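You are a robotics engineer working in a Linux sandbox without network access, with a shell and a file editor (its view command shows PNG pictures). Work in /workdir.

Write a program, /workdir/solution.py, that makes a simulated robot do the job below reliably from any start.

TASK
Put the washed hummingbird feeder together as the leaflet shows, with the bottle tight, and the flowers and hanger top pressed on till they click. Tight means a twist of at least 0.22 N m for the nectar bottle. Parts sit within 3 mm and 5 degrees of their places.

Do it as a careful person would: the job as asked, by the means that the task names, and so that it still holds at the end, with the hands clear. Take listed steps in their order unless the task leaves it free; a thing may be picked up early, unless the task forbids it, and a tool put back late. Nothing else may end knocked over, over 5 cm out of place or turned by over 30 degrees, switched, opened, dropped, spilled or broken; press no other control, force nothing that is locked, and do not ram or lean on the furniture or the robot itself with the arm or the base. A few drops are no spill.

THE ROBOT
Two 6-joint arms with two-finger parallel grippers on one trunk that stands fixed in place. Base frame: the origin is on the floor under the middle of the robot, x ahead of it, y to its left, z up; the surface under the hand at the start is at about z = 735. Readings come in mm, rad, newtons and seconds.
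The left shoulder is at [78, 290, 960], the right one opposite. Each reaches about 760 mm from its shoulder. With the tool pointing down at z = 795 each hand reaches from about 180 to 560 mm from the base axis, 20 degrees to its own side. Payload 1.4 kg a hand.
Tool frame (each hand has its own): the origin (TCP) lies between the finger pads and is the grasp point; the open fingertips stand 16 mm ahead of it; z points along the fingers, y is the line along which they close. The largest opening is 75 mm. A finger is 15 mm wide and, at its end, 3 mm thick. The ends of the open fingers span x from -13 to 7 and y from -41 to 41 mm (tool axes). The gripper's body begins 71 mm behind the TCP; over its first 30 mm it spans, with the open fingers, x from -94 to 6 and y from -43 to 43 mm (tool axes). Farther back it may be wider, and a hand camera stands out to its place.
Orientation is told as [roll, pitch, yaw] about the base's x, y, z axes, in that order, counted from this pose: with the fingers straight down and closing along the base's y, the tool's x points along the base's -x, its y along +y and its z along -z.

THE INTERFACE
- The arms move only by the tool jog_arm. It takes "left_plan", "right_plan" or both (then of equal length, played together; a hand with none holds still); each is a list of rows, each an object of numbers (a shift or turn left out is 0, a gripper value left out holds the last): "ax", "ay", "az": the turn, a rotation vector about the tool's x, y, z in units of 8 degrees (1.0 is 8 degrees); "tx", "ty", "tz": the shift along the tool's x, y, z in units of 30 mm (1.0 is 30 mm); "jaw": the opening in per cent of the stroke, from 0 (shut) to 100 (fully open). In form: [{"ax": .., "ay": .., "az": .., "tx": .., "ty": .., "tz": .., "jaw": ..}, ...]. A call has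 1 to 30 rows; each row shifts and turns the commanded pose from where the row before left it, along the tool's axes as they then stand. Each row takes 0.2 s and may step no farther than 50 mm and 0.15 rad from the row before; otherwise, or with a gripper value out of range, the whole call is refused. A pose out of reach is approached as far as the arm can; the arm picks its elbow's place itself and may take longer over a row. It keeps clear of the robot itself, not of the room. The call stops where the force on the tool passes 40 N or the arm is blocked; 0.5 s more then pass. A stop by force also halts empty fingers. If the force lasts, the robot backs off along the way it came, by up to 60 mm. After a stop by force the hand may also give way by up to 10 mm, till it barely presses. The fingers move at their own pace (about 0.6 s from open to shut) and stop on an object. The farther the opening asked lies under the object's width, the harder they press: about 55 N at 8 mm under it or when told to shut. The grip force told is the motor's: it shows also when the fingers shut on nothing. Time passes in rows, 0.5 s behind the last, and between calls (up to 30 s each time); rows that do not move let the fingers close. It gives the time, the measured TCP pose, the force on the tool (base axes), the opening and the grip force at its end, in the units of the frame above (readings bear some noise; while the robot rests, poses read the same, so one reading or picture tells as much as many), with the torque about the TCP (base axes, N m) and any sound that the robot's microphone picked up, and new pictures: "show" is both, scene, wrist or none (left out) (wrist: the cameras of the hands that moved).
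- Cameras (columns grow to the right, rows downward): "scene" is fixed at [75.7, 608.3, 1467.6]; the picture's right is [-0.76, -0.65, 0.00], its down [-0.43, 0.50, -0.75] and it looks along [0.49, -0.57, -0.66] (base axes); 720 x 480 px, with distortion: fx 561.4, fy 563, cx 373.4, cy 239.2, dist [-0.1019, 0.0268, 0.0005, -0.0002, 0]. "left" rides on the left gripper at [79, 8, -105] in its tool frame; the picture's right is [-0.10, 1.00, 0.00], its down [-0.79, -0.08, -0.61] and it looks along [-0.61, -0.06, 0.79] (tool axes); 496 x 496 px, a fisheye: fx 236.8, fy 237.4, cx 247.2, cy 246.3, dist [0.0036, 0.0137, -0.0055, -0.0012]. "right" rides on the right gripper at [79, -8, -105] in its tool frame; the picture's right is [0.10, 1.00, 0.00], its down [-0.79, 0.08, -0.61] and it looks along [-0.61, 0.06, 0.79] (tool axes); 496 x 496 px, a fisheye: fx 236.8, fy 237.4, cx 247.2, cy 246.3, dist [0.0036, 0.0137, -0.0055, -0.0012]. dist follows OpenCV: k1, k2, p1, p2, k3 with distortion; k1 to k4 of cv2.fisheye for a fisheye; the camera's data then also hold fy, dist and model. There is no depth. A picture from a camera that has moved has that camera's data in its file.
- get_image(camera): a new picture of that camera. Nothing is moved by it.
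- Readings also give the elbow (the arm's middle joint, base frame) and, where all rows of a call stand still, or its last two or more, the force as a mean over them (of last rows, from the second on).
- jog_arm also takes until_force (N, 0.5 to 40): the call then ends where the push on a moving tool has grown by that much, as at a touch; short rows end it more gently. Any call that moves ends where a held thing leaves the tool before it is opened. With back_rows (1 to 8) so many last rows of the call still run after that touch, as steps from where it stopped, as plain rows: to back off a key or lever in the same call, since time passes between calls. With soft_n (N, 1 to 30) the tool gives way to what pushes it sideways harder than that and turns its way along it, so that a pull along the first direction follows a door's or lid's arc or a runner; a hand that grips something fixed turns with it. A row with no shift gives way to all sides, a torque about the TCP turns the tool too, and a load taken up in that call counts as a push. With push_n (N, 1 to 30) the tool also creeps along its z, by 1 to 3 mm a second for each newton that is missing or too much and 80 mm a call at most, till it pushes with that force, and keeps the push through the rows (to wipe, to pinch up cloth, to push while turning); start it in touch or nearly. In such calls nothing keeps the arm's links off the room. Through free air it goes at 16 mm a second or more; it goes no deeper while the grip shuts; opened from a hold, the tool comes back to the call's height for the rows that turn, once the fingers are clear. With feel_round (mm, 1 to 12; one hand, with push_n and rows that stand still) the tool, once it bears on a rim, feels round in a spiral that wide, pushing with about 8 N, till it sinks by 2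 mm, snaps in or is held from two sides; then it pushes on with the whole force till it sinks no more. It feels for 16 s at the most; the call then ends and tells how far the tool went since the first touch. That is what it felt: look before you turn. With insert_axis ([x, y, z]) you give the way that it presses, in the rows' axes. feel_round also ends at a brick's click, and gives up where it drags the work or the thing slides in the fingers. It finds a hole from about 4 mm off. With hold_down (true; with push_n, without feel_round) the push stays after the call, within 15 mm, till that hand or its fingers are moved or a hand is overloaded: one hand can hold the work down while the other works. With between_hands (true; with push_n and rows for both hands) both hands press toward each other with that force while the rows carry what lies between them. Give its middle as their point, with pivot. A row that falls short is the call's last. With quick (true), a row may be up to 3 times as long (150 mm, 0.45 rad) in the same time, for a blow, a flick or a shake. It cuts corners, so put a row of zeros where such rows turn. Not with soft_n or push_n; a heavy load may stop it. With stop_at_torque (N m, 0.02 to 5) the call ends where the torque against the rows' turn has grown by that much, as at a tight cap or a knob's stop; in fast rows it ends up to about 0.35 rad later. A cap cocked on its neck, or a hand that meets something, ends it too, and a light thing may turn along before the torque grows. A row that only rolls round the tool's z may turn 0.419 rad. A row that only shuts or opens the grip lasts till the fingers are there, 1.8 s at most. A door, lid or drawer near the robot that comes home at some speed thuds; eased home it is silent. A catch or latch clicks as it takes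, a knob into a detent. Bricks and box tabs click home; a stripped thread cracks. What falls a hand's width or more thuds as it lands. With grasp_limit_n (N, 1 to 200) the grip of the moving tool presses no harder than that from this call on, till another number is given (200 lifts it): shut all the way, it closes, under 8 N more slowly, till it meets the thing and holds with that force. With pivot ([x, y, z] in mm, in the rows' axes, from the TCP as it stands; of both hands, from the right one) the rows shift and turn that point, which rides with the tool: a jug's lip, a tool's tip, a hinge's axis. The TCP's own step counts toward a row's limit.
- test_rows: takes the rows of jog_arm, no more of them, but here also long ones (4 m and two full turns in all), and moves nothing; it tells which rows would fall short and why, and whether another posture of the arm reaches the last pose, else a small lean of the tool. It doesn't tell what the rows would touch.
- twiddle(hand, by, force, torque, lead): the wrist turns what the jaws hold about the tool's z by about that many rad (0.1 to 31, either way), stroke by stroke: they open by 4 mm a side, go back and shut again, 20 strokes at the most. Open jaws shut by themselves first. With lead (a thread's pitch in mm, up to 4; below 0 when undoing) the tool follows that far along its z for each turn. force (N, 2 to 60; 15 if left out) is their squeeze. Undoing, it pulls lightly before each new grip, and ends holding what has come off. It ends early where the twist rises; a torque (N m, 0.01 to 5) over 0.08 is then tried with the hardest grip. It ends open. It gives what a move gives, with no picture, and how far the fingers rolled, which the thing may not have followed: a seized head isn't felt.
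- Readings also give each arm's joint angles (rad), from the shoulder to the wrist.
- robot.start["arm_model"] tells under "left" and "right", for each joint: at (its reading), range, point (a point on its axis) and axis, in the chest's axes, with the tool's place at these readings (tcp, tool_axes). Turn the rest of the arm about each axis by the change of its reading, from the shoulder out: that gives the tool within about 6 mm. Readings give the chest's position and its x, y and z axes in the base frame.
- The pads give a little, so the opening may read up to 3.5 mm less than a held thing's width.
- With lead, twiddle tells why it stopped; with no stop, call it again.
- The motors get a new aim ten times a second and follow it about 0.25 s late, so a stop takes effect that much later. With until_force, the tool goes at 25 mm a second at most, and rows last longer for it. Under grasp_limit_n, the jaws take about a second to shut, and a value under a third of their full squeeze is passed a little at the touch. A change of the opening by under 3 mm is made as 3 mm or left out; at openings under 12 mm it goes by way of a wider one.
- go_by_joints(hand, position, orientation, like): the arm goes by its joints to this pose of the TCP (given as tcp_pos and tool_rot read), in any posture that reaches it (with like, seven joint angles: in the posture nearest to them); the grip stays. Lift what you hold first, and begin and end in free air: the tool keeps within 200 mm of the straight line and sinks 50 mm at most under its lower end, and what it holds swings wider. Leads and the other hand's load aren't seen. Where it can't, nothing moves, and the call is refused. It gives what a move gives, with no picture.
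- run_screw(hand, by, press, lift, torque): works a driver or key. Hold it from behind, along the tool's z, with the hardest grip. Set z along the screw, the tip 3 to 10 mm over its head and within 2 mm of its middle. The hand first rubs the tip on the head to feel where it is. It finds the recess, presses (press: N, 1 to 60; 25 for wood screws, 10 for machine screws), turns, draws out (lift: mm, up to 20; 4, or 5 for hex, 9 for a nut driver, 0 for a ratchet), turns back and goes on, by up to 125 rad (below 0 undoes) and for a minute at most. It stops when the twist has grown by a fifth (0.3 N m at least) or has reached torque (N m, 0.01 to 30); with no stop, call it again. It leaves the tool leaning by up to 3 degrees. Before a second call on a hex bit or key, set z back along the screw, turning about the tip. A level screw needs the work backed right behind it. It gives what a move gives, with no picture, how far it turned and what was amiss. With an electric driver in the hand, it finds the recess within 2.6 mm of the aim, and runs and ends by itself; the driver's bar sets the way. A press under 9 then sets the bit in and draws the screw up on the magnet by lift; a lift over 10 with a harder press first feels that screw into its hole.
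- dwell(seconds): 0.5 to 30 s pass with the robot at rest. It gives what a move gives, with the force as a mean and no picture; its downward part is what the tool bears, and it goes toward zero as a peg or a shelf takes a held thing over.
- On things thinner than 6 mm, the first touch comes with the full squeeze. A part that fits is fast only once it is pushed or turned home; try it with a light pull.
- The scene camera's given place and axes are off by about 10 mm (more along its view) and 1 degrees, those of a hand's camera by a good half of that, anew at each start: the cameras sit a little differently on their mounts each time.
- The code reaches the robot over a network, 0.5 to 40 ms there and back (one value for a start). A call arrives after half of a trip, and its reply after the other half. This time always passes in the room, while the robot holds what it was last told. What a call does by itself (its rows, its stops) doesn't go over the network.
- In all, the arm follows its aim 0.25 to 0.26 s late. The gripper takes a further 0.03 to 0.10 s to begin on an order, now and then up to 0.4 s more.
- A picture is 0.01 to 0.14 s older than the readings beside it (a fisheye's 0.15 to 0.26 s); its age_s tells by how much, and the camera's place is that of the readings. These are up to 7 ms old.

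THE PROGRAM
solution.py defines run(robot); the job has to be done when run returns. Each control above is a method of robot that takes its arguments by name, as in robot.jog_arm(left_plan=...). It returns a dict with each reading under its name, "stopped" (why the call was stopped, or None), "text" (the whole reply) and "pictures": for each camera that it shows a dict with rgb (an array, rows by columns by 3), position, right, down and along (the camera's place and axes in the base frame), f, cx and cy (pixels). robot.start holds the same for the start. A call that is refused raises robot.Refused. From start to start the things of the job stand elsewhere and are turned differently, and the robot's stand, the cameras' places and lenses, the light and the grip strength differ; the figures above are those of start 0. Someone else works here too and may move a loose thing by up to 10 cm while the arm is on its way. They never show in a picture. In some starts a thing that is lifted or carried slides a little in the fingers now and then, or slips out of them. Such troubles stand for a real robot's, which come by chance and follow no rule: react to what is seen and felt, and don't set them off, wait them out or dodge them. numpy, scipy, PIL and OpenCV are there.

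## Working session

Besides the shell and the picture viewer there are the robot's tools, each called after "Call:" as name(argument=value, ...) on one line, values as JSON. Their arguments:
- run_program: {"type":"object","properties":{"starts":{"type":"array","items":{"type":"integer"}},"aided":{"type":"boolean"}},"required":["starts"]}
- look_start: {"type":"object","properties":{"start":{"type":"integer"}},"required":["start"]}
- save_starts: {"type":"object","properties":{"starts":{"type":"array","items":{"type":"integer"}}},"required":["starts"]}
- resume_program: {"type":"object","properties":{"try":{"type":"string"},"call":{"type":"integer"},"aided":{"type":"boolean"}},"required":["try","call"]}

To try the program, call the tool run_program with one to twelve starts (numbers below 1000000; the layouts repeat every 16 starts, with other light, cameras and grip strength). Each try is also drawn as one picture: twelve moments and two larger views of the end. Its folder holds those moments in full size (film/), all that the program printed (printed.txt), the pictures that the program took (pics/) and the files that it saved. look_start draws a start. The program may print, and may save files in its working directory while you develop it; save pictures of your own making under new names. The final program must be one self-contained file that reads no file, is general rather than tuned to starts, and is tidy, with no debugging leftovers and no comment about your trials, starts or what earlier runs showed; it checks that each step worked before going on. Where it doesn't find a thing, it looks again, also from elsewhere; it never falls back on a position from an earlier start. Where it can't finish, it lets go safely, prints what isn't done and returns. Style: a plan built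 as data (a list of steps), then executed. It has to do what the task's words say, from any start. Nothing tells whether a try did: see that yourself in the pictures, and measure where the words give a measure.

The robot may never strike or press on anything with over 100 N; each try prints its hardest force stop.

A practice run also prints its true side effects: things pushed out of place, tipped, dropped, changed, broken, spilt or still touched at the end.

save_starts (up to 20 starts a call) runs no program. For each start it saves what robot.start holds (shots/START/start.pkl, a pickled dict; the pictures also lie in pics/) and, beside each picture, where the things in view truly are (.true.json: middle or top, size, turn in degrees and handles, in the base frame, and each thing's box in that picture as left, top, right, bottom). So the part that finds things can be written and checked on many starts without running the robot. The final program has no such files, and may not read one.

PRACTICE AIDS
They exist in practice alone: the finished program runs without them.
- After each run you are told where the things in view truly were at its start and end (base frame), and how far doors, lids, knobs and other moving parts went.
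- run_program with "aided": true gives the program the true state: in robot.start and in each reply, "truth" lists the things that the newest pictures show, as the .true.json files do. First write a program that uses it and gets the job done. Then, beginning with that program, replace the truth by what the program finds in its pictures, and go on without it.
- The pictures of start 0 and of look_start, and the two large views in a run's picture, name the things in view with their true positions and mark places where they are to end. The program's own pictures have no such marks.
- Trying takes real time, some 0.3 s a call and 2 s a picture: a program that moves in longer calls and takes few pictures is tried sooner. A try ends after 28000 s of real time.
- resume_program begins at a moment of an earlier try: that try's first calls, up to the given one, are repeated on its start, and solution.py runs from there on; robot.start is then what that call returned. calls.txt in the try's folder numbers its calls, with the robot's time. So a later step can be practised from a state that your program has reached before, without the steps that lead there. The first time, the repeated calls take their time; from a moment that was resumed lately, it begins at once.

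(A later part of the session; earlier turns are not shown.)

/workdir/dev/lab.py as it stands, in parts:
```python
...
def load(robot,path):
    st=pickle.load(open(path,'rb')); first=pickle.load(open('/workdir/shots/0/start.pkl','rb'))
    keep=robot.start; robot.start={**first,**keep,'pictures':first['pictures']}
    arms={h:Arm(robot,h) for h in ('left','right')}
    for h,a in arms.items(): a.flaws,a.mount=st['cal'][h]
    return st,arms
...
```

View /workdir/tmp/v.png

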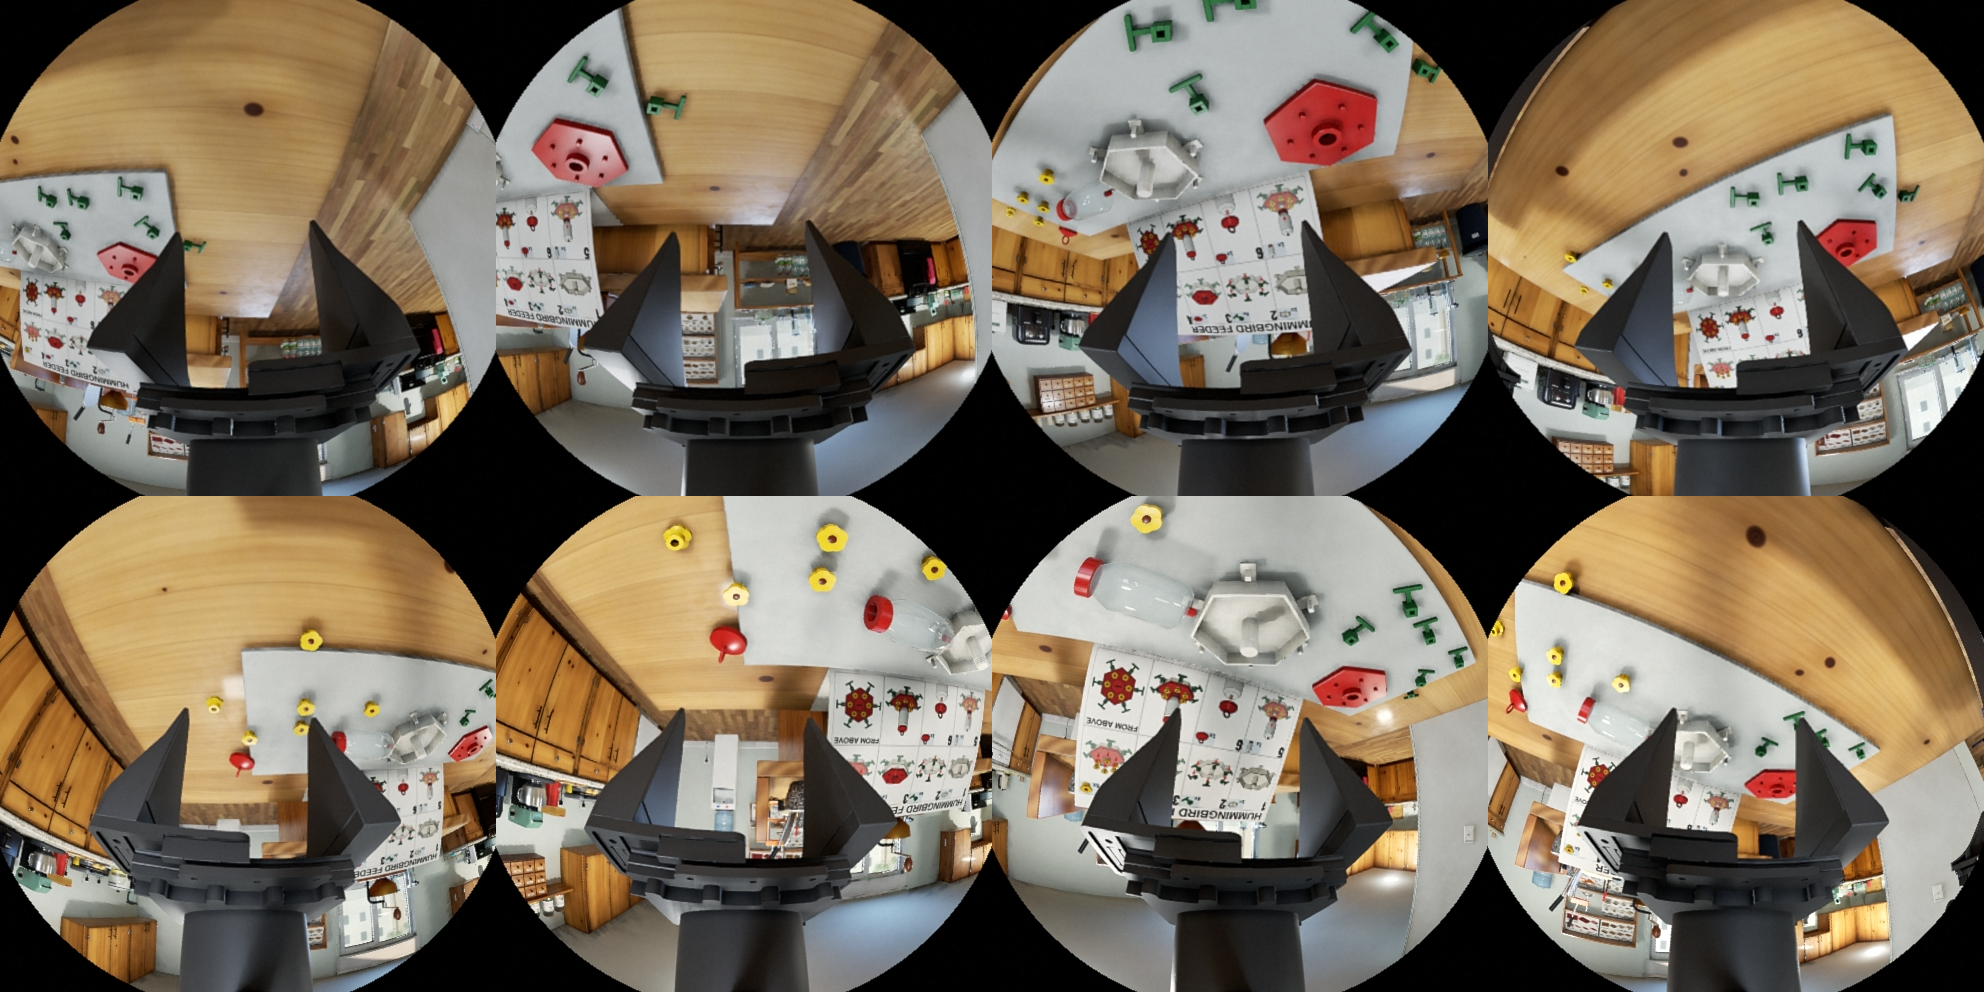

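```bash
cd /workdir && cat > tmp/col.py <<'E'
import sys; sys.path[:0]=['/workdir/dev/src','/workdir/dev']
import pickle,dbg,json,cv2,numpy as np
np.set_printoptions(precision=2,suppress=True)
ims=[]
for s in range(16):
    st=pickle.load(open(f'shots/{s}/start.pkl','rb'))
    for h in ('left','right'):
        rgb=st['pictures'][h]['rgb'].astype(np.float32)
        top=rgb[150:320,40:456].reshape(-1,3); hsv=cv2.cvtColor(top[None]/255,cv2.COLOR_RGB2HSV)[0]
        grey=np.median(top[(hsv[:,1]<.2)&(hsv[:,2]>.45)],0)
        w=rgb/grey; H=cv2.cvtColor(w,cv2.COLOR_RGB2HSV)
        wood=H[60:200,100:400].reshape(-1,3); wood=wood[(wood[:,1]>.3)&(wood[:,2]>.3)]
        y=H[100:320].reshape(-1,3); y=y[(y[:,0]>44)&(y[:,0]<70)&(y[:,1]>.5)&(y[:,2]>.6)]
        print(s,h,grey,'wood h',np.percentile(wood[:,0],[1,50,99.9]),'s',np.percentile(wood[:,1],[1,50,99]),'yellow',len(y),np.percentile(y[:,0],[10,50,90]) if len(y) else '',np.percentile(y[:,1],[10,50,90]) if len(y) else '')
E
python tmp/col.py
```

```text
0 left [181. 186. 188.] wood h [ 27.43  31.55 131.79] s [0.48 0.56 0.65] yellow 298 [44.6  46.71 48.6 ] [0.58 0.76 0.92]
0 right [164. 173. 177.] wood h [23.88 31.7  37.01] s [0.43 0.52 0.64] yellow 227 [44.41 46.4  48.32] [0.56 0.7  0.81]
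1 left [202. 206. 209.] wood h [ 26.56  33.6  117.58] s [0.38 0.5  0.57] yellow 194 [44.9  47.67 52.14] [0.55 0.7  0.87]
1 right [199. 205. 206.] wood h [27.75 30.84 49.21] s [0.44 0.57 0.64] yellow 334 [45.56 48.89 53.42] [0.52 0.64 0.76]
2 left [157. 158. 146.] wood h [ 27.45  30.73 130.88] s [0.52 0.59 0.7 ] yellow 301 [44.55 45.99 47.41] [0.61 0.79 0.92]
2 right [184. 185. 175.] wood h [27.3  29.75 47.02] s [0.54 0.61 0.7 ] yellow 564 [44.78 46.39 47.86] [0.59 0.73 0.83]
3 left [172. 177. 176.] wood h [25.59 32.32 37.6 ] s [0.43 0.52 0.61] yellow 77 [44.61 46.94 48.51] [0.55 0.69 0.85]
3 right [200. 202. 197.] wood h [28.8  33.03 50.53] s [0.43 0.55 0.65] yellow 490 [44.84 48.4  50.62] [0.54 0.65 0.81]
4 left [171. 179. 181.] wood h [26.69 30.06 92.37] s [0.51 0.58 0.65] yellow 215 [44.68 46.16 47.69] [0.71 0.8  0.9 ]
4 right [176. 173. 171.] wood h [22.04 29.19 36.21] s [0.42 0.54 0.65] yellow 244 [44.42 46.06 47.83] [0.59 0.7  0.82]
5 left [160. 184. 192.] wood h [ 28.8   32.85 143.64] s [0.43 0.53 0.62] yellow 446 [45.28 48.21 50.05] [0.62 0.77 0.88]
5 right [172. 183. 184.] wood h [24.71 31.01 36.92] s [0.45 0.53 0.63] yellow 392 [44.57 46.26 48.05] [0.57 0.76 0.83]
6 left [185. 190. 190.] wood h [ 27.13  30.84 131.14] s [0.46 0.56 0.64] yellow 231 [44.74 46.6  47.91] [0.64 0.77 0.89]
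6 right [207. 214. 218.] wood h [ 27.21  30.8  124.72] s [0.47 0.55 0.73] yellow 402 [44.58 46.68 51.48] [0.57 0.72 0.84]
7 left [179. 184. 191.] wood h [ 27.23  31.   122.77] s [0.5  0.57 0.65] yellow 315 [44.62 46.26 49.13] [0.59 0.77 0.88]
7 right [197. 201. 204.] wood h [27.33 30.4  51.29] s [0.51 0.58 0.66] yellow 474 [44.84 49.29 51.57] [0.6  0.71 0.79]
8 left [147. 145. 140.] wood h [ 27.02  29.95 126.61] s [0.56 0.62 0.71] yellow 319 [44.49 46.04 47.71] [0.61 0.79 0.89]
8 right [145. 149. 146.] wood h [27.52 29.51 31.72] s [0.58 0.63 0.7 ] yellow 506 [44.53 46.69 48.41] [0.54 0.71 0.83]
9 left [168. 165. 162.] wood h [ 27.53  30.94 126.33] s [0.52 0.58 0.67] yellow 257 [44.56 46.8  49.06] [0.58 0.75 0.88]
9 right [171. 178. 178.] wood h [ 28.02  30.58 130.54] s [0.49 0.58 0.73] yellow 708 [44.94 47.52 49.75] [0.58 0.71 0.82]
10 left [163. 172. 167.] wood h [ 27.07  30.14 135.7 ] s [0.46 0.59 0.71] yellow 433 [44.62 46.57 47.78] [0.64 0.79 0.87]
10 right [153. 159. 157.] wood h [23.49 29.51 33.9 ] s [0.46 0.58 0.66] yellow 311 [44.4  46.13 47.87] [0.6  0.74 0.84]
11 left [158. 163. 159.] wood h [ 27.72  30.8  119.61] s [0.54 0.6  0.69] yellow 374 [45.08 47.04 48.26] [0.56 0.76 0.88]
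11 right [161. 163. 158.] wood h [27.01 30.3  57.31] s [0.48 0.6  0.76] yellow 850 [44.76 46.96 48.7 ] [0.57 0.74 0.82]
12 left [182. 175. 168.] wood h [ 27.45  30.76 121.55] s [0.51 0.58 0.66] yellow 288 [44.47 46.26 47.92] [0.64 0.76 0.86]
12 right [178. 185. 188.] wood h [23.54 29.68 36.55] s [0.45 0.54 0.63] yellow 326 [44.51 45.86 47.4 ] [0.57 0.72 0.81]
13 left [166. 170. 175.] wood h [ 27.15  30.46 106.04] s [0.52 0.58 0.67] yellow 249 [44.41 46.27 48.24] [0.6  0.76 0.87]
13 right [184. 183. 176.] wood h [27.83 30.37 46.26] s [0.53 0.59 0.67] yellow 460 [44.54 46.21 48.55] [0.54 0.68 0.77]
14 left [174. 179. 174.] wood h [25.72 31.35 36.53] s [0.45 0.56 0.64] yellow 80 [44.33 45.14 46.72] [0.56 0.73 0.83]
14 right [169. 167. 161.] wood h [28.53 30.81 48.44] s [0.54 0.59 0.77] yellow 410 [44.51 47.13 48.49] [0.6  0.72 0.82]
15 left [182. 190. 190.] wood h [ 27.81  31.8  132.24] s [0.5  0.57 0.69] yellow 362 [44.64 46.24 48.08] [0.59 0.73 0.87]
15 right [153. 162. 165.] wood h [27.74 30.88 47.52] s [0.51 0.59 0.69] yellow 563 [44.66 46.46 49.41] [0.62 0.76 0.84]
```

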